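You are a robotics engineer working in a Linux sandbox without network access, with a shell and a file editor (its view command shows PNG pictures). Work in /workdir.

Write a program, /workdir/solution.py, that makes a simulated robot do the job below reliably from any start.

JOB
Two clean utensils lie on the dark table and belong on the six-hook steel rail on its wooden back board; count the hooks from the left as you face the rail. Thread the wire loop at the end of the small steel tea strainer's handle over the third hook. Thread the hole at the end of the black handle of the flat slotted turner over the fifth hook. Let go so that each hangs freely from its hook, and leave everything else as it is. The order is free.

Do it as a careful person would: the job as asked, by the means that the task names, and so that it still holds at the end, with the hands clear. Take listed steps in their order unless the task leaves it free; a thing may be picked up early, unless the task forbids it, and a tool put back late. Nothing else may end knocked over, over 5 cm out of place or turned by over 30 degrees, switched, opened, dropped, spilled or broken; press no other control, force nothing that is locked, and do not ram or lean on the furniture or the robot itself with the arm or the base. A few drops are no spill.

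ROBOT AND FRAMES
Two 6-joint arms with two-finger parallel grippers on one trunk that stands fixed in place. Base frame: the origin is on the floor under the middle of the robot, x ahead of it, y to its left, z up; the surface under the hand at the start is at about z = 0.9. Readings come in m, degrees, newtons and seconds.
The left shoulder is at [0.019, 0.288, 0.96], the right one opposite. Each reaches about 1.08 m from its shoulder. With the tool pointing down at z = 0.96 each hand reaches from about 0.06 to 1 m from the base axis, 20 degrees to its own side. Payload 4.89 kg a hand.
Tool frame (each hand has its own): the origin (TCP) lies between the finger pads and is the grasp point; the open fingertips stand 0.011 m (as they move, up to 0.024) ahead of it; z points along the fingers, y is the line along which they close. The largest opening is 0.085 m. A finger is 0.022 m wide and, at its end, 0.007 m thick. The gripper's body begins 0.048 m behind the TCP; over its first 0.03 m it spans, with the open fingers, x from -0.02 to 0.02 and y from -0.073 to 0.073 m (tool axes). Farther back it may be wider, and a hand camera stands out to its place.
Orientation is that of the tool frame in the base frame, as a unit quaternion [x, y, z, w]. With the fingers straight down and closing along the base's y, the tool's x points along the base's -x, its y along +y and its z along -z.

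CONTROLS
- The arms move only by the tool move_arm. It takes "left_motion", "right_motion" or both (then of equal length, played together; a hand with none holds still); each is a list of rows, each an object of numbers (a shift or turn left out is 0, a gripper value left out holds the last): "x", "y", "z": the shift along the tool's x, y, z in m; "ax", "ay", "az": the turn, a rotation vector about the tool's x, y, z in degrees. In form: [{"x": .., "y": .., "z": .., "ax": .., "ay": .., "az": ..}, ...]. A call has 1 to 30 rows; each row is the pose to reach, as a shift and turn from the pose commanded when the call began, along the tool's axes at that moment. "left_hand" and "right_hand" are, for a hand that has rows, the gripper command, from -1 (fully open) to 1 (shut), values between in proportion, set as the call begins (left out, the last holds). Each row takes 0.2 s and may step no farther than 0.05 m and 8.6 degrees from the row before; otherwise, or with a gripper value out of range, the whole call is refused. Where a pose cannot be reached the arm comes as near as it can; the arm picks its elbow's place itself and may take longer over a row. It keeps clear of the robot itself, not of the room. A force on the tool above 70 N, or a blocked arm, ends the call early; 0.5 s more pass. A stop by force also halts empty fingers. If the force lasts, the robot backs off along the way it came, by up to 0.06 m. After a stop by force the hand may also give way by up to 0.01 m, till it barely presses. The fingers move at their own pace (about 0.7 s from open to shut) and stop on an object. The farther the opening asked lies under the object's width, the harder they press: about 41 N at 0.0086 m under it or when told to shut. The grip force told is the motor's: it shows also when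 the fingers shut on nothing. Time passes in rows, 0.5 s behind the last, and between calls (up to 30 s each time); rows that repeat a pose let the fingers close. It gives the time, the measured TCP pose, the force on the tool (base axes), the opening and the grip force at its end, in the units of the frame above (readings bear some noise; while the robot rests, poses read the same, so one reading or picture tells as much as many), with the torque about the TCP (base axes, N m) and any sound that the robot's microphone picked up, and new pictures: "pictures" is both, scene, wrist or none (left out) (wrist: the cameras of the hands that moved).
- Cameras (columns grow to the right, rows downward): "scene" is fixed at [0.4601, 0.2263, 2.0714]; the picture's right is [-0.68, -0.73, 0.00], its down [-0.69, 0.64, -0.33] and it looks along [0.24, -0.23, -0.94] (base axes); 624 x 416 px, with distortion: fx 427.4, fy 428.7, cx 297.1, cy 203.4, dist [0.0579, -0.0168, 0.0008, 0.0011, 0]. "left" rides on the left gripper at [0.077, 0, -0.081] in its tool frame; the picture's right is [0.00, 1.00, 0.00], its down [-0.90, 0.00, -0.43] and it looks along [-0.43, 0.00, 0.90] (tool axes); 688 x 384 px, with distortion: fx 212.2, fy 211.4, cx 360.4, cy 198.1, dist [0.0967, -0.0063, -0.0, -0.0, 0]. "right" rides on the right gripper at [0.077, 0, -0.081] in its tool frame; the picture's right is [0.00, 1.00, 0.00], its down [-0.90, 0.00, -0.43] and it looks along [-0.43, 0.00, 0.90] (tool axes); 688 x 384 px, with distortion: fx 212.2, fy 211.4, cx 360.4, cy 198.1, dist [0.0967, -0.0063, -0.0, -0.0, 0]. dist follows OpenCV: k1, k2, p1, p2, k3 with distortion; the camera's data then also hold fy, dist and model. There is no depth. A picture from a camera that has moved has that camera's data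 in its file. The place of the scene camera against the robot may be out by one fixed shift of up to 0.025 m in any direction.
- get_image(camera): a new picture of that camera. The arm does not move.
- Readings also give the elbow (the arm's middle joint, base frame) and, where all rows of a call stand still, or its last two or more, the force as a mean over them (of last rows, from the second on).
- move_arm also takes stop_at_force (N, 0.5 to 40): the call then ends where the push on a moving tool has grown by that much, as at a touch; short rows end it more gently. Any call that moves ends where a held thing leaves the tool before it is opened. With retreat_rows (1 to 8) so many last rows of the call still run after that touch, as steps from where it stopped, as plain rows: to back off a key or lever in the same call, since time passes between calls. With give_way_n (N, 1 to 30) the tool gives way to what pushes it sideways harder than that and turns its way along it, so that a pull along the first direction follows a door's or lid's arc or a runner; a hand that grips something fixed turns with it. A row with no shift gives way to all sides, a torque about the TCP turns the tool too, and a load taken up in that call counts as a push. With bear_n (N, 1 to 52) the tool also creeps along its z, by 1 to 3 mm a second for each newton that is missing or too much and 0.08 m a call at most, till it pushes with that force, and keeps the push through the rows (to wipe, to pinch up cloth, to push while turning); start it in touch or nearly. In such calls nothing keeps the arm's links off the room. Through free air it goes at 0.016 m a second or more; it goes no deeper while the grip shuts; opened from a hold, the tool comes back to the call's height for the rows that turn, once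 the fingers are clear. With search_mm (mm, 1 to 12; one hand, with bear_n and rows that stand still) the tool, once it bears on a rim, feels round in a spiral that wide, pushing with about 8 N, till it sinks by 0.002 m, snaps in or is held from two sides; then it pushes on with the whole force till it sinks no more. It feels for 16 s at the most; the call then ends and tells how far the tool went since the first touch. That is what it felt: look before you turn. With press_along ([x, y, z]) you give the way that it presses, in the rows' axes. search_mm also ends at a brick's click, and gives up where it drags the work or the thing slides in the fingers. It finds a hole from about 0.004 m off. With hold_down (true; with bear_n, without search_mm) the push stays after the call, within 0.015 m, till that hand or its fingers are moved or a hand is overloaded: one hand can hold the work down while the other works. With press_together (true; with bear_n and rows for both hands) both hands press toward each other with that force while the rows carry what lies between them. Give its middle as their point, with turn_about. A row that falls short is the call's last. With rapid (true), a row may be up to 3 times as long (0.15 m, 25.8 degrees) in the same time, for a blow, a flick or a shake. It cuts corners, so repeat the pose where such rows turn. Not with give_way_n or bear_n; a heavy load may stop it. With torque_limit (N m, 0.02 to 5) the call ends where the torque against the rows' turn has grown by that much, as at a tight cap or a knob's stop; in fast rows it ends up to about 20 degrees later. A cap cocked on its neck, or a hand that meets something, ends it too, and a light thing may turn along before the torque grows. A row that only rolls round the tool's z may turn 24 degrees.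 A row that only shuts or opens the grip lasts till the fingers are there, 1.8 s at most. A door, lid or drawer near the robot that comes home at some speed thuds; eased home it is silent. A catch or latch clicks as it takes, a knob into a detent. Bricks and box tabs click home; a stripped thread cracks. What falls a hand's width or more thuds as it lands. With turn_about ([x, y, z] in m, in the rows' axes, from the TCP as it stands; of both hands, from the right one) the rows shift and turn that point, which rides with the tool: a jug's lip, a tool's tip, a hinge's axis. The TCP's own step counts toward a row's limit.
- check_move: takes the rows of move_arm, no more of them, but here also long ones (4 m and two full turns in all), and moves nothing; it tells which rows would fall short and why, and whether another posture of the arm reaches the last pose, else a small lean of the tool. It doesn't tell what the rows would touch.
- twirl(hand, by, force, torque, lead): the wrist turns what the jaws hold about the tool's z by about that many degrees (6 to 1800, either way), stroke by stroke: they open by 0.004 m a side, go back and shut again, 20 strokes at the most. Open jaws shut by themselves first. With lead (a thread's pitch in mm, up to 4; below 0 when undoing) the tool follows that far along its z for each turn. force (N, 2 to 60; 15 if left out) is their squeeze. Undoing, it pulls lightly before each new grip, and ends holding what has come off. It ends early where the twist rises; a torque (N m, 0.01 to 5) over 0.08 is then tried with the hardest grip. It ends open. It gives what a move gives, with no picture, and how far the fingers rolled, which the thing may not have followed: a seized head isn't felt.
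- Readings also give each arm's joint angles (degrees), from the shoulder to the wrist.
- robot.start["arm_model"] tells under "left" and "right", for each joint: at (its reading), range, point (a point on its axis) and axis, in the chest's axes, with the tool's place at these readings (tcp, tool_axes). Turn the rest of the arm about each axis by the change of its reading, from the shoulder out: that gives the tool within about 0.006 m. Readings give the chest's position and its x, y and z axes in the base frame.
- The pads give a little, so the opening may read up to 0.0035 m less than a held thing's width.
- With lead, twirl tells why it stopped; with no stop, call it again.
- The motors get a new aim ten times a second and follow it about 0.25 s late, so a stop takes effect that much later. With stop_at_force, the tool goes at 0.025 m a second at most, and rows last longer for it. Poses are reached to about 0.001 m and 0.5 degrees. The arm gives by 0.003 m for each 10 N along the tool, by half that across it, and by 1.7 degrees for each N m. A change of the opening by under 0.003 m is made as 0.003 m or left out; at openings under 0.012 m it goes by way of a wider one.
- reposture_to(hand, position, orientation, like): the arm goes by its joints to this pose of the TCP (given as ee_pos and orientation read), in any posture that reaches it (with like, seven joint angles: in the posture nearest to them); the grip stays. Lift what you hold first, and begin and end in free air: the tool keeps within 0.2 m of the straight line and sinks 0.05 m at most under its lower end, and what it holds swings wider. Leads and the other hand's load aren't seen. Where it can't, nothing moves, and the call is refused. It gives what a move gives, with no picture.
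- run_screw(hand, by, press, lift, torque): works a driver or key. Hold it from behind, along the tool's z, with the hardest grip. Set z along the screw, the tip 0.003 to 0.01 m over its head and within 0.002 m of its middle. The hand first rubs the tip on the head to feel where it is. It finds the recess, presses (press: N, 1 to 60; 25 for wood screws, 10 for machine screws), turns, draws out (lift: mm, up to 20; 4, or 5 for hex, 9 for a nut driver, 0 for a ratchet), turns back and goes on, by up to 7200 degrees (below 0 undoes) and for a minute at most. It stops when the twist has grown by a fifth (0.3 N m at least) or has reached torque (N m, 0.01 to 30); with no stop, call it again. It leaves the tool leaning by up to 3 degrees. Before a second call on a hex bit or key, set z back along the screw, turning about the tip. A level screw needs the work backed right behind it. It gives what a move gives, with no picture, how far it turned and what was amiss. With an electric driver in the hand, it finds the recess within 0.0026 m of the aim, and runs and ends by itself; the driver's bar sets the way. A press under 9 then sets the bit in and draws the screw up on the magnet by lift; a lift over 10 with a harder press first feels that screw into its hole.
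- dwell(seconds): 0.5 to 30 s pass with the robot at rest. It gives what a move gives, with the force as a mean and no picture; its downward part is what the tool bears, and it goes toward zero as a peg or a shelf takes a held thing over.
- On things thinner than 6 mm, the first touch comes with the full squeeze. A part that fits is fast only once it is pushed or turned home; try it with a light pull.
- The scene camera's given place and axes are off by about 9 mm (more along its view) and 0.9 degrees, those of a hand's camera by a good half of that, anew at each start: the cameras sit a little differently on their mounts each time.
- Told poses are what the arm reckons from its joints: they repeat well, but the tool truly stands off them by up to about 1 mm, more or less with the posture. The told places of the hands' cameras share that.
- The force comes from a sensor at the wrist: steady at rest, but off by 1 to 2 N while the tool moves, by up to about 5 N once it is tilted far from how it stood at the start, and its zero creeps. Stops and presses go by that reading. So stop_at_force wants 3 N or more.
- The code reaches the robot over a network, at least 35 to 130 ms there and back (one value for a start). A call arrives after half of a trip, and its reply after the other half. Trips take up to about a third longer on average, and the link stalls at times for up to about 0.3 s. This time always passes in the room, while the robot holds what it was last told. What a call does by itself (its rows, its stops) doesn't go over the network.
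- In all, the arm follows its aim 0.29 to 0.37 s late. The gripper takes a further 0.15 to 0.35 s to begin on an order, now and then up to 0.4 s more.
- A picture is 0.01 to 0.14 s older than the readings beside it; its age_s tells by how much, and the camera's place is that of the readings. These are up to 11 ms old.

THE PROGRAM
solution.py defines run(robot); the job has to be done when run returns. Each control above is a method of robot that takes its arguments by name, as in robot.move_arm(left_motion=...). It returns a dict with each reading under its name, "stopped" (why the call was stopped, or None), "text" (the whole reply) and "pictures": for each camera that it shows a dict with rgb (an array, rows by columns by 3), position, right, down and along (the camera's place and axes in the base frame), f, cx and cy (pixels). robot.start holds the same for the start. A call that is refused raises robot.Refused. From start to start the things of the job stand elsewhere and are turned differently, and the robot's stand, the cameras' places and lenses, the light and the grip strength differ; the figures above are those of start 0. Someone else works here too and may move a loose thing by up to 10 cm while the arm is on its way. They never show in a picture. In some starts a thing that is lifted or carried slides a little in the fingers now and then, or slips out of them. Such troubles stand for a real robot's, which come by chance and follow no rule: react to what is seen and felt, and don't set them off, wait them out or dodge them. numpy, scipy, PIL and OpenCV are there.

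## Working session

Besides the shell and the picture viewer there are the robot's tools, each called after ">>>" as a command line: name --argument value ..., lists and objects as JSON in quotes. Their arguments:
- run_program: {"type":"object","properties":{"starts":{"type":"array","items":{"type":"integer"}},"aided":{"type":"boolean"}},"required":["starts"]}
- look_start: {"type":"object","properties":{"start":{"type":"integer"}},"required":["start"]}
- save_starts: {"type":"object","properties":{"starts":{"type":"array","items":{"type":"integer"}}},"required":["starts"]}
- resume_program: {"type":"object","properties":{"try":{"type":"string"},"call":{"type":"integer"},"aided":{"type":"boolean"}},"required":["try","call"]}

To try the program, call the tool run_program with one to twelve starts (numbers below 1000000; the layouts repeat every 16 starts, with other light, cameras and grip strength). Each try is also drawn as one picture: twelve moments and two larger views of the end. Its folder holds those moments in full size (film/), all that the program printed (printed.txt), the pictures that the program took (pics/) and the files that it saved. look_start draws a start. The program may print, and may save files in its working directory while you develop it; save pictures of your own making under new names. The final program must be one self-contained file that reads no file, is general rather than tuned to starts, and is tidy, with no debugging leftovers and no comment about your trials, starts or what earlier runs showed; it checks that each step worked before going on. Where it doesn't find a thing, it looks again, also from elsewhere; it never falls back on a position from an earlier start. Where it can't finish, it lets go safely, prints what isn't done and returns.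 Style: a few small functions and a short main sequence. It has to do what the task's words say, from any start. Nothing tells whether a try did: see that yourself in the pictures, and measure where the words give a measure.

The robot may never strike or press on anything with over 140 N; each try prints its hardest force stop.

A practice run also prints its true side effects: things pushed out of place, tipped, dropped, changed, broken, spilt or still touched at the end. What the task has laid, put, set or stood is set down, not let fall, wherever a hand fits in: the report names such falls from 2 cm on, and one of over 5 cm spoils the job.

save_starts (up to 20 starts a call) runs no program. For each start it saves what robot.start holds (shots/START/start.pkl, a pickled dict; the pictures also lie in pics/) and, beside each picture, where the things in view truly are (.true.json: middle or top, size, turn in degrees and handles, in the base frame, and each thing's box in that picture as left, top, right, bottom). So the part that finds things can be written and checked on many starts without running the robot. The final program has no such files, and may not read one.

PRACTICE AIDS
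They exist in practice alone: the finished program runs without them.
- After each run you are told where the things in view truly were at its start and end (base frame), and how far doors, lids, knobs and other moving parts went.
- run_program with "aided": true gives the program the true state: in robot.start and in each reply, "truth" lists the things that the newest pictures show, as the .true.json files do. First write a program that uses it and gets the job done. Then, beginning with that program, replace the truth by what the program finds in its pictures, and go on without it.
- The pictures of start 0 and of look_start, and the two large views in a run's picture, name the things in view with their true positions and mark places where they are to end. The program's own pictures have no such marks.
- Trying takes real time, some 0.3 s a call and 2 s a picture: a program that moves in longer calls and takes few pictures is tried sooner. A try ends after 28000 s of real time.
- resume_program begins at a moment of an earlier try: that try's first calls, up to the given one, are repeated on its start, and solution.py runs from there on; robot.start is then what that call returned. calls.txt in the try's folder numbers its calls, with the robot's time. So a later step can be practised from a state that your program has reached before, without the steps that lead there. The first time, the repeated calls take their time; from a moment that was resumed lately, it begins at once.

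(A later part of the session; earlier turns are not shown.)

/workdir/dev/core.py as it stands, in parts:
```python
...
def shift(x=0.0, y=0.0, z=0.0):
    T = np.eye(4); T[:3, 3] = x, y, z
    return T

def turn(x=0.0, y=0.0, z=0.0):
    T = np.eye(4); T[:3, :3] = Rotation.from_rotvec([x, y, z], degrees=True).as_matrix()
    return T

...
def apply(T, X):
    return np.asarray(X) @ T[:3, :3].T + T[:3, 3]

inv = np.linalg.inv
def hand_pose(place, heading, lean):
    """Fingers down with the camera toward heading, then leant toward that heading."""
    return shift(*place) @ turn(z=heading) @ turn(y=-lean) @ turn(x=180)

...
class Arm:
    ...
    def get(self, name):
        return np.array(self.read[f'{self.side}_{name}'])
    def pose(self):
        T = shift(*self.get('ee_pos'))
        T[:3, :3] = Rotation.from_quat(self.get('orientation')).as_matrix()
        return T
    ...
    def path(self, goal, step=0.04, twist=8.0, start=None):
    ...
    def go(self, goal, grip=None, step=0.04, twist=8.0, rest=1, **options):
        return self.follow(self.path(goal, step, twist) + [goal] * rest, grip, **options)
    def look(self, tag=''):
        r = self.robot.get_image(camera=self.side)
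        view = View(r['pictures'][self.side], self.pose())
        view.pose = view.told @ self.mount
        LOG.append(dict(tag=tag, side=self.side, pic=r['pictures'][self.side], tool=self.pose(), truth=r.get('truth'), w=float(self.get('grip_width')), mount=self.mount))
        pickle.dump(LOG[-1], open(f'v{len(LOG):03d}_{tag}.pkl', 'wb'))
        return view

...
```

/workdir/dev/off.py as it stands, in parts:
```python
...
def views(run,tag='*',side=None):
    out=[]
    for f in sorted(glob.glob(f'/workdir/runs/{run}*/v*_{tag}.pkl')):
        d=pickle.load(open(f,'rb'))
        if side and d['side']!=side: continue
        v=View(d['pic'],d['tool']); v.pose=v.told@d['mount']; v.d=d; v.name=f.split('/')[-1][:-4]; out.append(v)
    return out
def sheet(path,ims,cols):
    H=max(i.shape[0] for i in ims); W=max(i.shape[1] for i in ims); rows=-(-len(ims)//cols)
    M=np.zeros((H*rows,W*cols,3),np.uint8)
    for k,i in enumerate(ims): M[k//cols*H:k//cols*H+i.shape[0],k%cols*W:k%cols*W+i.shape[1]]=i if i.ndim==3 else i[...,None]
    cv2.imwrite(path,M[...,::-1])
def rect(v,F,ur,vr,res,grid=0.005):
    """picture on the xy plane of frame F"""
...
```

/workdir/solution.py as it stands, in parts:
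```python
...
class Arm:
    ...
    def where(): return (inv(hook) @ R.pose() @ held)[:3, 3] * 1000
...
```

>>> resume_program --try "runs/006_start0" --call 19 --aided true

```text
start 0: the program ran to its end; ended at 59 s after 27 calls; force stops 0; side effects: turner is still touched; picture: runs/010_start0/film.png
truly, at the start (base frame, m): tea strainer middle [0.435, 0.083, 0.924], turned 61.0 degrees; third utensil rail hook top [0.874, 0.129, 1.365], turned -92.0 degrees; turner middle [0.569, 0.161, 0.91], turned 88.0 degrees; fifth utensil rail hook top [0.866, -0.071, 1.365], turned -92.0 degrees
truly, at the end (base frame, m): tea strainer middle [0.435, 0.083, 0.924], turned 61.0 degrees; third utensil rail hook top [0.874, 0.129, 1.365], turned -92.0 degrees; turner middle [0.708, -0.064, 1.322], turned 177.0 degrees; fifth utensil rail hook top [0.866, -0.071, 1.365], turned -92.0 degrees; flax rusk middle [0.858, -0.03, 1.549], turned -57.0 degrees; flax rusk middle [0.86, -0.026, 1.566], turned -40.0 degrees; topping jar middle [0.857, -0.029, 1.581], turned -92.0 degrees; flax rusk middle [0.859, -0.029, 1.583], turned -162.0 degrees; topping jar clasp middle [0.811, -0.027, 1.621], turned to 0.0 degrees (shut 0.0, open 100.0); hemp rusk middle [0.865, 0.139, 1.566], turned -154.0 degrees; topping jar middle [0.866, 0.14, 1.581], turned -92.0 degrees; topping jar lid middle [0.857, -0.029, 1.633], turned to -0.0 degrees (shut 0.0, open 125.0); hemp rusk middle [0.868, 0.141, 1.583], turned 180.0 degrees; topping jar clasp middle [0.82, 0.142, 1.621], turned to 0.0 degrees (shut 0.0, open 100.0); beet dressing pump knob middle [0.836, -0.18, 1.157], slid to -0.0 (shut 0.0, open 0.04); topping jar lid middle [0.866, 0.14, 1.633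], turned to -0.0 degrees (shut 0.0, open 125.0)
truly, parts that move: topping jar clasp turns from 0 (shut) to 100 (open) degrees: 0 at the start, 0 to 0 on the way, 0 at the end; beet dressing pump knob slides from 0 (shut) to 40 (open) mm: -0 at the start, -0 to -0 on the way, -0 at the end; topping jar lid turns from 0 (shut) to 125 (open) degrees: -0 at the start, -0 to -0 on the way, -0 at the end; topping jar clasp turns from 0 (shut) to 100 (open) degrees: 0 at the start, 0 to 0 on the way, 0 at the end; topping jar lid turns from 0 (shut) to 125 (open) degrees: -0 at the start, -0 to -0 on the way, -0 at the end
l t=32.6 p=[0.5  0.3  1.35] miss=[ 0.1 -1.1 -0.4] [0.28 0.07 0.2 ] q=[-30.1 -34.9 114.4 126.   38.  -36.8] F=[ 2.  -2.1 -3.8] T=[-0.17 -0.23  0.1 ] w=0.0851 
l t=37.6 p=[0.8  0.03 1.42] miss=[ 0.1 -2.2  0.6] [-0.01  0.23 -0.02] q=[  5.7  30.3  41.  120.4  41.4 -33. ] F=[ 4.5 -3.2 -2.9] T=[-0.15  0.18 -0.31] w=0.0851 
l t=39.8 p=[0.81 0.   1.42] miss=[ 12.   -1.9 -27.2] [-0.11 -0.91  0.16] q=[  7.7  34.8  34.7 121.5  42.5 -30.1] F=[ 3.8 -3.2 -5.6] T=[-0.4   0.03 -0.26] w=0.0851 stopped in row 2 (left hand): the force on the tool changed by as much as was asked; the commanded pose now lies on the row's line, as far along as the tool got
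32.0 [-1.95 -0.62 32.06] [-1.35 -0.49 -3.72] [ 0.06 -0.35  0.14] -1.7 None
30.5 [-2.09 -0.32 30.74] [-1.33 -0.54 -3.79] [ 0.02 -0.33  0.11] -1.8 None
29.0 [-2.1  -0.12 29.54] [-1.2  -0.56 -3.64] [ 0.03 -0.35  0.12] -1.6 None
27.5 [-2.   -0.12 28.04] [-1.34 -0.3  -3.87] [ 0.01 -0.35  0.11] -2.1 None
26.0 [-1.9   0.02 26.33] [-1.35 -0.35 -3.87] [-0.02 -0.41  0.08] -1.4 None
24.5 [-2.45 -0.84 24.36] [-1.61 -0.26 -3.74] [-0.01 -0.37  0.1 ] -2.0 None
23.0 [-2.55 -0.64 23.06] [-2.   -0.7  -3.66] [ 0.04 -0.39  0.11] -2.7 None
21.5 [-2.38 -0.5  20.83] [-1.28 -0.7  -3.71] [ 0.05 -0.36  0.15] -1.9 None
20.0 [-2.58 -0.6  19.83] [-1.27 -0.73 -3.64] [ 0.03 -0.34  0.13] -2.9 None
18.5 [-2.19 -0.39 18.53] [-1.3  -0.98 -3.82] [ 0.1  -0.36  0.19] -2.6 None
17.0 [-2.39 -0.33 16.74] [-1.43 -1.26 -3.54] [ 0.11 -0.36  0.2 ] -2.8 None
15.5 [-2.19 -0.32 15.44] [-1.52 -0.78 -3.79] [ 0.07 -0.39  0.14] -2.5 None
14.0 [-2.1  -0.08 14.03] [-1.37 -0.81 -3.14] [ 0.06 -0.29  0.16] -3.1 None
12.5 [-2.2  -0.13 11.84] [-1.21 -0.46 -3.24] [ 0.03 -0.29  0.12] -2.9 None
11.0 [-2.3  -0.03 10.54] [-1.45 -0.43 -3.37] [ 0.03 -0.35  0.12] -2.6 None
```

```bash
cd /workdir && python3 - <<'EOF'
import sys; sys.path.insert(0,'/workdir/dev')
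from off import *
V=views('010',side='left')
F=shift(0.8525, -0.070, 1.3635) @ turn(z=-2.2)@turn(x=90)
ims=[rect(v,F,(-0.035,0.035),(-0.01,0.05),0.00016) for v in (V[0],V[1],V[4])]
W=views('010',side='right')
ims+=[cv2.resize(v.rgb[35:110,315:402],None,fx=5,fy=5,interpolation=cv2.INTER_CUBIC) for v in (W[0],W[1],W[3])]
sheet('/workdir/view/a.png',ims,3)
EOF
```

```text
(no output)
```

View /workdir/view/a.png

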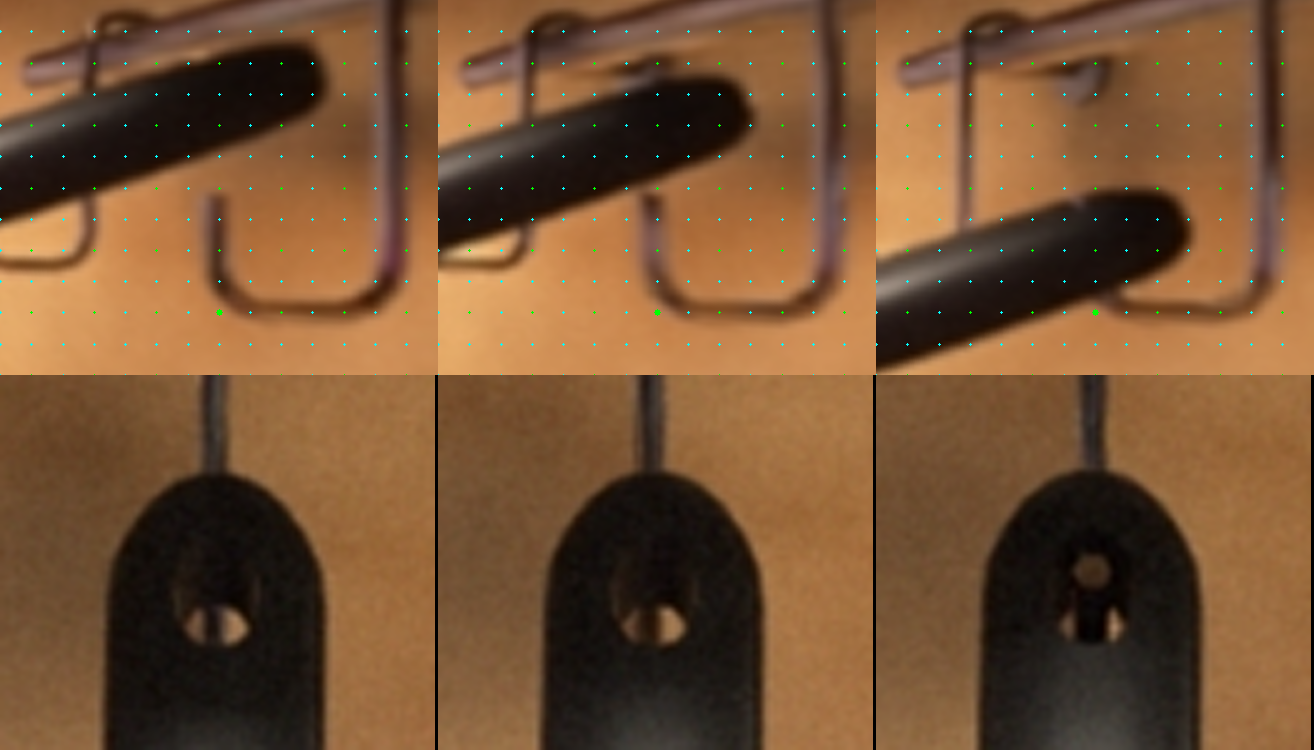

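```bash
cd /workdir && python3 - <<'EOF'
import numpy as np
a=np.radians(np.linspace(185,270,30)); r=7
W=np.vstack([np.linspace([-1.0,19],[0,6.4],40),np.c_[r+r*np.cos(a),r+r*np.sin(a)],np.linspace([7,0],[21,0],40),np.c_[21+7*np.sin(np.linspace(0,1.57,20)),7-7*np.cos(np.linspace(0,1.57,20))],np.linspace([28,7],[28,50],40)])
def clear(x,z,b):
    u=np.array([np.cos(np.radians(b)),np.sin(np.radians(b))]); w=np.array([-u[1],u[0]])
    p=(W-[x,z])@u; q=(W-[x,z])@w
    def box(p0,p1): 
        dp=np.maximum(p0-p,p-p1); dq=np.abs(q)-6
        return np.where((dp<0)&(dq<0),np.maximum(dp,dq),np.hypot(np.maximum(dp,0),np.maximum(dq,0))).min()-1.6
    inside=np.any((np.abs(p)<4.5)&(np.abs(q)<5))
    return min(box(4.5,12.5),box(-100,-4.5)) if inside else -9
for b in range(5,95,5):
    best=[]
    G=[(clear(x,z,b),x,z) for x in np.arange(-4,16,0.25) for z in np.arange(-3,20,0.25)]
    G=np.array(G); out=[]
    for s in (-16,-12,-9,-6,-3,0,3,6,9,12):   # s = x - z
        g=G[np.abs(G[:,1]-G[:,2]-s)<0.2]; k=g[:,0].argmax(); out.append(f'{g[k,0]:4.1f}({g[k,1]:4.1f},{g[k,2]:4.1f})' if g[k,0]>-0.3 else ' '*15)
    print(f'{b:2d}',' '.join(out))
EOF
```

```text
 5  2.8(-0.8,15.2)  2.7(-0.2,11.8)  2.0( 0.5, 9.5)  0.8( 2.0, 8.0)                                                                                                
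10  2.4(-0.8,15.2)  2.2(-0.5,11.5)  2.2( 0.2, 9.2)  0.9( 1.8, 7.8)                                                                                                
15  1.9(-1.0,15.0)  1.7(-0.2,11.8)  1.9( 0.0, 9.0)  1.1( 1.5, 7.5) -0.2( 3.0, 6.0)                                                                                
20  1.5(-1.0,15.0)  1.1(-0.2,11.8)  1.5( 0.2, 9.2)  1.3( 1.0, 7.0)  0.1( 2.8, 5.8)                                                                                
25  0.9(-1.2,14.8)  0.6(-0.2,11.8)  1.0( 0.2, 9.2)  1.3( 1.0, 7.0)  0.4( 2.5, 5.5)                                                                                
30  0.5(-1.2,14.8) -0.0(-0.2,11.8)  0.4( 0.2, 9.2)  0.9( 1.0, 7.0)  0.7( 2.2, 5.2)                                                                                
35 -0.1(-1.5,14.5)                 -0.2( 0.5, 9.5)  0.5( 1.2, 7.2)  1.1( 2.0, 5.0)  0.1( 4.0, 4.0)                                                                
40                                                 -0.1( 1.2, 7.2)  0.7( 2.2, 5.2)  0.4( 3.8, 3.8)                                                                
45                                                                  0.1( 2.5, 5.5)  0.8( 3.5, 3.5) -0.1( 5.5, 2.5)                                                
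50                                                                 -0.3( 2.5, 5.5)  0.5( 3.5, 3.5)  0.3( 5.5, 2.5)                                                
55                                                                                  0.2( 3.8, 3.8)  0.8( 5.2, 2.2)  0.1( 7.5, 1.5)                                
60                                                                                 -0.2( 4.0, 4.0)  0.9( 5.2, 2.2)  0.6( 7.2, 1.2) -0.1( 9.8, 0.8)                
65                                                                                                  0.6( 5.5, 2.5)  1.0( 7.2, 1.2)  0.4( 9.5, 0.5) -0.0(12.2, 0.2)
70                                                                                                  0.3( 5.8, 2.8)  1.4( 7.0, 1.0)  1.1( 9.5, 0.5)  0.6(12.0, 0.0)
75                                                                                                 -0.0( 6.0, 3.0)  1.1( 7.5, 1.5)  1.5( 9.5, 0.5)  1.2(12.0, 0.0)
80                                                                                                 -0.3( 6.2, 3.2)  0.9( 7.8, 1.8)  2.0( 9.2, 0.2)  1.8(12.0, 0.0)
85                                                                                                                  0.8( 8.0, 2.0)  2.0( 9.5, 0.5)  2.4(12.0, 0.0)
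90                                                                                                                  0.6( 8.2, 2.2)  1.9(10.0, 1.0)  2.7(12.0, 0.0)
```

```bash
cd /workdir && cat > dev/exp_thread.py <<'EOF'

def run(robot):
    np.set_printoptions(suppress=True, linewidth=200, precision=1)
    R = Arm(robot, 'right')
    R.mount = shift(0.0013, 0.0034, -0.0031) @ turn(0, 0.61, -0.45)
    held = np.array([[0.940915535956263, 0.00021479918294756414, 0.3386412675050844, 0.08085624643877573], [-0.0009196559677069183, -0.9999944904552848, 0.0031895598407420396, -0.00014268239906412017], [0.3386400868607263, -0.003312539869589259, -0.9409101543986934, 0.04865587481616407], [0.0, 0.0, 0.0, 1.0]])
    hook = shift(0.8525, -0.070, 1.3635) @ turn(z=-2.2)
    Arm.say = lambda s, m: None
    def at(x, z, b, roll=0, piv=0):
        return hook @ shift(*(np.array([x, 0, z]) + ERR) / 1000) @ turn(x=roll) @ turn(y=-b) @ shift(-0.088) @ turn(y=piv) @ shift(0.088) @ inv(held)
    def rep(p):
        t = [t for t in R.read['truth'] if t['name'] == 'turner'][0]
        b = 90 - abs(90 - t['tilt']); hd = np.array(t['handles'][0]); c = np.array(t['centre'])
        hole = apply(inv(hook), c + (hd - c) * 0.1525 / 0.105) * 1000
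        print(p, 'tilt', t['tilt'], 'hole', hole, 'F', R.get('mean force'), (R.get('ft_torque') * 100).astype(int), 'q6', R.get('joint angles')[6], (R.read['stopped'] or '')[:30])
    for p in [(-1.8, 32, 20), (-1.2, 15, 20), (0.2, 9.2, 21), (1, 7, 26), (2, 5, 35), (3.5, 3.5, 45), (5.2, 2.2, 58, 1.5), (7, 1, 68, 5), (11, 0.3, 70, 5.5), (16, 0, 70, 5.5), (18, -0.5, 80, 5.5, 10), (18, -1, 90, 5.5, 20)]:
        R.go(at(*p), step=0.002, twist=2, rest=2, stop_at_force=20); rep(p)
    R.look('end')
    R.go(R.aim, grip=0.03, rest=5); rep('open')
    R.go(shift(y=-0.008) @ R.aim, step=0.002); rep('centre')
    R.go(R.aim, grip=0.05, rest=3)
    R.go(R.aim @ shift(z=-0.08), step=0.01); rep('back')
    for k in range(3):
        R.read = robot.dwell(seconds=0.7); rep('wait')
    R.look('done')
EOF
(cat dev/core.py; echo "ERR = np.array([0, 0, 0.])"; cat dev/exp_thread.py) > solution.py
```

```text
(no output)
```

>>> resume_program --try "runs/006_start0" --call 19 --aided true

```text
start 0: the program crashed; ended at 47 s after 7 calls; force stops 0; side effects: turner is still touched; picture: runs/011_start0/film.png
truly, at the start (base frame, m): tea strainer middle [0.435, 0.083, 0.924], turned 61.0 degrees; third utensil rail hook top [0.874, 0.129, 1.365], turned -92.0 degrees; turner middle [0.569, 0.161, 0.91], turned 88.0 degrees; fifth utensil rail hook top [0.866, -0.071, 1.365], turned -92.0 degrees
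truly, at the end (base frame, m): tea strainer middle [0.435, 0.083, 0.924], turned 61.0 degrees; third utensil rail hook top [0.874, 0.129, 1.365], turned -92.0 degrees; turner middle [0.75, -0.063, 1.261], turned 176.0 degrees; fifth utensil rail hook top [0.866, -0.071, 1.365], turned -92.0 degrees; beet dressing pump knob middle [0.836, -0.18, 1.157], slid to -0.0 (shut 0.0, open 0.04); flax rusk middle [0.858, -0.03, 1.549], turned -57.0 degrees; flax rusk middle [0.86, -0.026, 1.566], turned -40.0 degrees; topping jar middle [0.857, -0.029, 1.581], turned -92.0 degrees; flax rusk middle [0.859, -0.029, 1.583], turned -162.0 degrees; topping jar clasp middle [0.811, -0.027, 1.621], turned to 0.0 degrees (shut 0.0, open 100.0); slotted spoon middle [0.879, 0.229, 1.207], turned 170.0 degrees; topping jar lid middle [0.857, -0.029, 1.633], turned to -0.0 degrees (shut 0.0, open 125.0); hemp rusk middle [0.865, 0.139, 1.566], turned -154.0 degrees; topping jar middle [0.866, 0.14, 1.581], turned -92.0 degrees; vinaigrette pump knob middle [0.828, -0.37, 1.157], slid to -0.0 (shut 0.0, open 0.04); hemp rusk middle [0.868, 0.141, 1.583], turned 180.0 degrees
truly, parts that move: topping jar clasp turns from 0 (shut) to 100 (open) degrees: 0 at the start, 0 to 0 on the way, 0 at the end; beet dressing pump knob slides from 0 (shut) to 40 (open) mm: -0 at the start, -0 to -0 on the way, -0 at the end; topping jar lid turns from 0 (shut) to 125 (open) degrees: -0 at the start, -0 to -0 on the way, -0 at the end; topping jar clasp turns from 0 (shut) to 100 (open) degrees: 0 at the start, 0 to 0 on the way, 0 at the end; topping jar lid turns from 0 (shut) to 125 (open) degrees: -0 at the start, -0 to -0 on the way, -0 at the end; topping jar lid turns from 0 (shut) to 125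 (open) degrees: -0 at the start, -0 to -0 on the way, -0 at the end; topping jar clasp turns from 0 (shut) to 100 (open) degrees: 0 at the start, 0 to 0 on the way, 0 at the end; vinaigrette pump knob slides from 0 (shut) to 40 (open) mm: -0 at the start, -0 to -0 on the way, -0 at the end
(-1.8, 32, 20) tilt 20 hole [-1.7 -1.3 32.8] F [-1.3 -0.3 -3.8] [ -5 -35   3] q6 -161.1 
(-1.2, 15, 20) tilt 24 hole [-3.  -0.9 20.5] F [-1.9 -0.9 -3.8] [  6 -43  16] q6 -161.2 
(0.2, 9.2, 21) tilt 27 hole [-2.9 -0.9 18.2] F [-1.9 -0.7 -3.9] [  3 -43  13] q6 -161.3 
(1, 7, 26) tilt 33 hole [-3.7 -1.  16.3] F [-1.6 -0.8 -4. ] [  3 -45  14] q6 -162.4 
(2, 5, 35) tilt 44 hole [-5.6 -0.6 15.5] F [-0.8 -1.3 -3.9] [  7 -54  11] q6 -164.9 
(3.5, 3.5, 45) tilt 47 hole [-4.9  0.5 14.9] F [-14.6  -0.9   6.6] [ -6 -97  18] q6 -168.5 
Traceback (most recent call last):
  File "solution.py", line 178, in run
    R.go(at(*p), step=0.002, twist=2, rest=2, stop_at_force=20); rep(p)
                                                                 ~~~^^^
  File "solution.py", line 176, in rep
    print(p, 'tilt', t['tilt'], 'hole', hole, 'F', R.get('mean force'), (R.get('ft_torque') * 100).astype(int), 'q6', R.get('joint angles')[6], (R.read['stopped'] or '')[:30])
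                                                   ~~~~~^^^^^^^^^^^^^^
  File "solution.py", line 75, in get
    return np.array(self.read[f'{self.side}_{name}'])
                    ~~~~~~~~~^^^^^^^^^^^^^^^^^^^^^^^
KeyError: 'right_mean force'
```

```bash
cd /workdir && cat dev/core.py > solution.py && cat >> solution.py <<'EOF'

def run(robot):
    np.set_printoptions(suppress=True, linewidth=200, precision=2)
    L, R = Arm(robot, 'left'), Arm(robot, 'right')
    Arm.say = lambda s, m: None
    L.go(hand_pose((0.25, 0.55, 1.3), 180, 0))
    R.go(hand_pose((0.45, 0.0, 1.2), 268, 0), grip=0.045)
    def truth(): return [t for t in R.read['truth'] if t['name'] == 'turner'][0]
    for u in (0.015, 0.028, 0.045, 0.06, 0.08, 0.1, 0.12):
        t = truth()
        C = shift(*t['centre'][:2], 0.909) @ turn(z=t['yaw'] + 180)
        g = hand_pose(apply(C, [u, 0, 0.0205]), t['yaw'] + 180, 20)
        R.go(shift(z=0.05) @ g, grip=0.045); R.go(g, step=0.01); R.go(g, grip=0, rest=6)
        F0, T0 = R.get('contact_force'), R.get('ft_torque')
        out = []
        for a in (2, 4, 7, 10):
            R.go(g @ shift(0, 0, 0.015) @ turn(y=a) @ shift(0, 0, -0.015), twist=1, rest=2, stop_at_force=15)
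            dF = R.get('contact_force') - F0; dT = R.get('ft_torque') - T0
            dT = dT - np.cross(R.pose()[:3, :3] @ [0, 0, 0.015], dF)
            out.append(round(float(dT @ g[:3, 1]), 2))
        print(u, 'w', R.get('grip_width'), out, 'F', dF, 'tilt', truth()['tilt'])
        R.go(g, twist=2); R.go(g, grip=0.045, rest=4); R.go(shift(z=0.05) @ g)
EOF
```

```text
(no output)
```

>>> run_program --starts '[0]' --aided true

```text
start 0: the program ran to its end; ended at 131 s after 72 calls; force stops 0; side effects: none; picture: runs/012_start0/film.png
truly, at the start (base frame, m): tea strainer middle [0.435, 0.083, 0.924], turned 61.0 degrees; third utensil rail hook top [0.874, 0.129, 1.365], turned -92.0 degrees; turner middle [0.569, 0.161, 0.91], turned 88.0 degrees; fifth utensil rail hook top [0.866, -0.071, 1.365], turned -92.0 degrees
truly, at the end (base frame, m): tea strainer middle [0.435, 0.083, 0.924], turned 61.0 degrees; third utensil rail hook top [0.874, 0.129, 1.365], turned -92.0 degrees; turner middle [0.561, 0.153, 0.91], turned 89.0 degrees; fifth utensil rail hook top [0.866, -0.071, 1.365], turned -92.0 degrees; tomato middle [0.773, 0.03, 0.926]; tomato middle [0.776, 0.13, 0.926]; dressing jar lid middle [0.394, -0.202, 0.984], turned -101.0 degrees; dressing jar middle [0.394, -0.202, 0.944], turned -101.0 degrees; tomato middle [0.78, 0.224, 0.926]; napkins drawer middle [0.481, 0.15, 0.705], slid to -0.0 (shut 0.0, open 0.334); beet dressing pump middle [0.736, -0.176, 1.003], turned -92.0 degrees; bread roll middle [0.682, 0.387, 0.923]; beet dressing pump knob middle [0.836, -0.18, 1.157], slid to -0.0 (shut 0.0, open 0.04); vinegar bottle middle [0.399, -0.332, 0.974], turned -85.0 degrees; vinegar bottle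 cap middle [0.399, -0.332, 1.043], turned -85.0 degrees; bread roll middle [0.809, 0.382, 0.923]
truly, parts that move: beet dressing pump knob slides from 0 (shut) to 40 (open) mm: -0 at the start, -0 to -0 on the way, -0 at the end; napkins drawer slides from 0 (shut) to 334 (open) mm: -0 at the start, -0 to -0 on the way, -0 at the end; cloths drawer slides from 0 (shut) to 334 (open) mm: 0 at the start, 0 to 0 on the way, 0 at the end
0.015 w 0.0088 [-0.34, -0.33, -0.4, -0.51] F [-0.8 -0.9  5.8] tilt 3
0.028 w 0.0088 [-0.01, -0.15, -0.51, -0.41] F [-0.9  0.3  2.1] tilt 1
0.045 w 0.0192 [-0.08, -0.1, -0.17, -0.17] F [-2.  -0.8 -0.5] tilt 1
0.06 w 0.0206 [-0.01, -0.08, -0.13, -0.07] F [-1.3 -0.2 -0.4] tilt 1
0.08 w 0.0227 [-0.0, 0.13, 0.03, -0.0] F [-1.4  0.1 -0.2] tilt 1
0.1 w 0.0241 [-0.21, -0.16, -0.22, -0.32] F [-1.  -1.   0.4] tilt 1
0.12 w 0.0248 [-0.1, -0.11, -0.17, -0.03] F [-0.7 -0.2 -0.9] tilt 0
```

```bash
cd /workdir && cat > dev/exp_thread.py <<'EOF'

def run(robot):
    np.set_printoptions(suppress=True, linewidth=200, precision=1)
    L, R = Arm(robot, 'left'), Arm(robot, 'right')
    R.mount = shift(0.0013, 0.0034, -0.0031) @ turn(0, 0.61, -0.45)
    Arm.say = lambda s, m: None
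    L.go(hand_pose((0.25, 0.55, 1.3), 180, 0))
    eye = shift(0.569, 0.161, 0.909) @ turn(z=267.8) @ shift(0.1525)
    R.go(hand_pose((0.45, 0.0, 1.2), 268, 0), grip=0.04)
    g = hand_pose(apply(eye, [-0.127 - 0.009, 0, 0.019]), 267.8, 30)
    R.go(shift(z=0.06) @ g); R.look('pre')
    R.go(g, step=0.01); R.go(g, grip=0, rest=6); R.look('shut')
    print(R.get('contact_force'), R.get('grip_width') * 1000)
    held = inv(R.pose()) @ eye
    R.go(shift(z=0.1) @ g, step=0.015)
    hook = shift(0.8525, -0.070, 1.3635) @ turn(z=-2.2)
    ERR = np.zeros(3)
    def at(x, z, b, roll=0, y=0):
        return hook @ shift(*(np.array([x, y, z]) + ERR) / 1000) @ turn(x=roll) @ turn(y=-b) @ inv(held)
    def truth(): return [t for t in R.read['truth'] if t['name'] == 'turner'][0]
    def rep(p):
        t = truth(); hd = np.array(t['handles'][0]); c = np.array(t['centre'])
        hole = apply(inv(hook), c + (hd - c) * 0.1525 / 0.105) * 1000
        print('  ', p, 'tilt', t['tilt'], 'hole', hole, 'F', R.get('contact_force'), (R.get('ft_torque') * 100).astype(int), 'q6', R.get('joint angles')[6], (R.read['stopped'] or '')[:30])
    R.go(hand_pose((0.5, 0.0, 1.25), 268, 20), step=0.03)
    R.go(at(-120, 35, 10), step=0.03, twist=5); R.look('far')
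    for y in (35, -35):
        R.go(at(0, 40, 10, 0, y), step=0.01, stop_at_force=15); R.look('side')
    PATH = [(-1.5, 30, 10), (-0.8, 15, 10), (0.5, 8.5, 11), (1.8, 6, 18), (3.2, 4, 30), (5, 2.3, 42, 1), (7.3, 1.1, 54, 4), (10, 0.4, 63, 6.5), (13, 0, 70, 8.5)]
    for e in [(0, 0, 0), (1.5, 0, 0), (-1.5, 0, 0), (0, 0, 2), (0, 0, -2), (0, 2, 0)]:
        ERR[:] = 0
        R.go(at(-1.5, 35, 10), step=0.004, stop_at_force=15)
        t = truth(); b = np.degrees(np.arcsin((t['handles'][0][2] - t['foot_top_z'][0] - 0.009) / 0.2685))
        print('case', e, 'beta', round(b, 1), 'q', R.get('joint angles')); rep('top')
        if abs(b - 10) > 0.7 and e != (0, 0, 0):
            held = held @ shift(-0.127) @ turn(y=10 - b) @ shift(0.127)
        ERR[:] = e
        for p in PATH:
            ok = R.go(at(*p), step=0.002, twist=2, stop_at_force=20)
            if e == (0, 0, 0) or p[2] in (11, 42, 70) or not ok: rep(p)
            if not ok: break
        if e == (0, 0, 0): R.look('end')
        for q in PATH[:PATH.index(p)][::-1]:
            if not R.go(at(q[0] - 1 * (q[1] < 9), q[1] + 1, q[2] + 6 * (q[1] < 9), *q[3:]), step=0.002, twist=2, stop_at_force=20): rep(('back',) + q)
EOF
(cat dev/core.py; cat dev/exp_thread.py) > solution.py
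```

```text
(no output)
```

>>> run_program --starts '[0]' --aided true

```text
start 0: the program ran to its end; ended at 258 s after 94 calls; force stops 0; side effects: turner is still touched; picture: runs/013_start0/film.png
truly, at the start (base frame, m): tea strainer middle [0.435, 0.083, 0.924], turned 61.0 degrees; third utensil rail hook top [0.874, 0.129, 1.365], turned -92.0 degrees; turner middle [0.569, 0.161, 0.91], turned 88.0 degrees; fifth utensil rail hook top [0.866, -0.071, 1.365], turned -92.0 degrees
truly, at the end (base frame, m): tea strainer middle [0.435, 0.083, 0.924], turned 61.0 degrees; third utensil rail hook top [0.874, 0.129, 1.365], turned -92.0 degrees; turner middle [0.701, -0.067, 1.364], turned 178.0 degrees; fifth utensil rail hook top [0.866, -0.071, 1.365], turned -92.0 degrees; flax rusk middle [0.858, -0.03, 1.549], turned -57.0 degrees; flax rusk middle [0.86, -0.026, 1.566], turned -40.0 degrees; topping jar middle [0.857, -0.029, 1.581], turned -92.0 degrees; flax rusk middle [0.859, -0.029, 1.583], turned -162.0 degrees; topping jar clasp middle [0.811, -0.027, 1.621], turned to 0.0 degrees (shut 0.0, open 100.0); topping jar lid middle [0.857, -0.029, 1.633], turned to -0.0 degrees (shut 0.0, open 125.0); beet dressing pump knob middle [0.836, -0.18, 1.157], slid to -0.0 (shut 0.0, open 0.04); hemp rusk middle [0.865, 0.139, 1.566], turned -154.0 degrees; topping jar middle [0.866, 0.14, 1.581], turned -92.0 degrees; hemp rusk middle [0.868, 0.141, 1.583], turned 180.0 degrees; topping jar clasp middle [0.82, 0.142, 1.621], turned to 0.0 degrees (shut 0.0, open 100.0); topping jar lid middle [0.866, 0.14, 1.633], turned to -0.0 degrees (shut 0.0, open 125.0)
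truly, parts that move: beet dressing pump knob slides from 0 (shut) to 40 (open) mm: -0 at the start, -0 to -0 on the way, -0 at the end; napkins drawer slides from 0 (shut) to 334 (open) mm: -0 at the start, -0 to -0 on the way, -0 at the end; cloths drawer slides from 0 (shut) to 334 (open) mm: 0 at the start, 0 to 0 on the way, 0 at the end; topping jar clasp turns from 0 (shut) to 100 (open) degrees: 0 at the start, 0 to 0 on the way, 0 at the end; topping jar lid turns from 0 (shut) to 125 (open) degrees: -0 at the start, -0 to -0 on the way, -0 at the end; topping jar clasp turns from 0 (shut) to 100 (open) degrees: 0 at the start, 0 to 0 on the way, 0 at the end; topping jar lid turns from 0 (shut) to 125 (open) degrees: -0 at the start, -0 to -0 on the way, -0 at the end; topping jar lid turns from 0 (shut) to 125 (open) degrees: -0 at the start, -0 to -0 on the way, -0 at the end
2, 4, 30) tilt 32 hole [-1.2 -0.9  8.8] F [-9.7 -0.4 -6.2] [ -4 -81  21] q6 -165.6 
   (5, 2.3, 42, 1) tilt 45 hole [-0.6  0.2  5.5] F [-7.7 -0.6 -8.1] [ -8 -80  34] q6 -170.1 
   (7.3, 1.1, 54, 4) tilt 56 hole [-1.8  0.3  5.4] F [-17.5  -1.   -3.6] [ -6 -57  20] q6 -173.0 
   (10, 0.4, 63, 6.5) tilt 56 hole [1.7 0.1 1.4] F [-5.9 -1.3 -9.4] [ -7 -59  30] q6 -173.8 stopped in row 10 (right hand)
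case (1.5, 0, 0) beta 10.7 q [  23.4   23.     0.    41.8  102.3  106.2 -160.1]
   top tilt 11 hole [-2.9  0.1 36.6] F [-1.4 -0.9 -4.4] [  5 -41  12] q6 -160.1 
   (0.5, 8.5, 11) tilt 11 hole [-0.9  0.6 12.5] F [-8.1  0.1 -2.5] [ -2 -56  11] q6 -160.3 
   (5, 2.3, 42, 1) tilt 43 hole [-2.7  0.1 11.1] F [-19.4  -0.9   1.4] [ -6 -55  15] q6 -169.7 
   (7.3, 1.1, 54, 4) tilt 44 hole [-1.1  0.2  7.5] F [-6.8 -1.  -7.6] [ -6 -69  24] q6 -171.5 stopped in row 10 (right hand)
case (-1.5, 0, 0) beta 13.1 q [  23.1   23.8    0.    40.   100.4  105.6 -159.7]
   top tilt 13 hole [-2.3 -0.9 42.9] F [-1.7 -1.1 -3.5] [ 10 -35  15] q6 -159.7 
   (0.5, 8.5, 11) tilt 11 hole [-0.9 -0.8  9.1] F [-1.7 -0.7 -3.3] [  4 -32  13] q6 -159.4 
   (5, 2.3, 42, 1) tilt 43 hole [0.3 0.2 5.1] F [-8.9 -1.2 -9.3] [  1 -74  18] q6 -168.2 
   (13, 0, 70, 8.5) tilt 73 hole [2.1 0.4 1.3] F [-10.2  -1.  -23.1] [  6 -38  27] q6 -173.9 
case (0, 0, 2) beta 12.5 q [  22.7   26.3    0.    34.1   94.1  104.3 -159.4]
   top tilt 12 hole [-1.9 -0.9 41.5] F [-1.8 -0.9 -4. ] [  6 -41  12] q6 -159.4 
   (0.5, 8.5, 11) tilt 11 hole [-0.9  0.2 15. ] F [-7.9  0.1 -2.1] [  2 -49  12] q6 -159.4 
   (5, 2.3, 42, 1) tilt 49 hole [-4.8  0.  16.2] F [-7.7 -0.6 -5.6] [ -6 -95  26] q6 -167.5 
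   (7.3, 1.1, 54, 4) tilt 52 hole [-5.5 -0.4 16. ] F [-7.1  0.1 -4.3] [ -9 -71  26] q6 -168.8 stopped in row 12 (right hand)
case (0, 0, -2) beta 17.1 q [  22.3   28.9    0.    28.6   88.9  103.6 -159.3]
   top tilt 17 hole [-1.7 -1.9 49.5] F [-1.6 -0.6 -3. ] [  3 -30   9] q6 -159.3 
   (0.5, 8.5, 11) tilt 20 hole [-0.7 -0.8 27.2] F [-2.3 -0.7 -0.1] [  0 -60   3] q6 -159.0 
   (5, 2.3, 42, 1) tilt 52 hole [-5.  -1.6 16. ] F [ 2.1 -0.8 -0.2] [ -6 -48  32] q6 -165.3 
   (7.3, 1.1, 54, 4) tilt 52 hole [-5.5 -1.  16. ] F [-5.2 -0.1 -1. ] [ -6 -49  36] q6 -166.3 stopped in row 9 (right hand):
case (0, 2, 0) beta 17.3 q [  21.    41.4    0.     1.8   68.6   99.9 -158.9]
   top tilt 17 hole [-3.7 -3.  46.5] F [-0.9 -0.5 -3. ] [  4 -19   6] q6 -158.9 
   (-1.5, 30, 10) tilt 17 hole [-4.7 -3.  45.5] F [-1.4 -0.4 -2.7] [  3 -26   6] q6 -158.8
```

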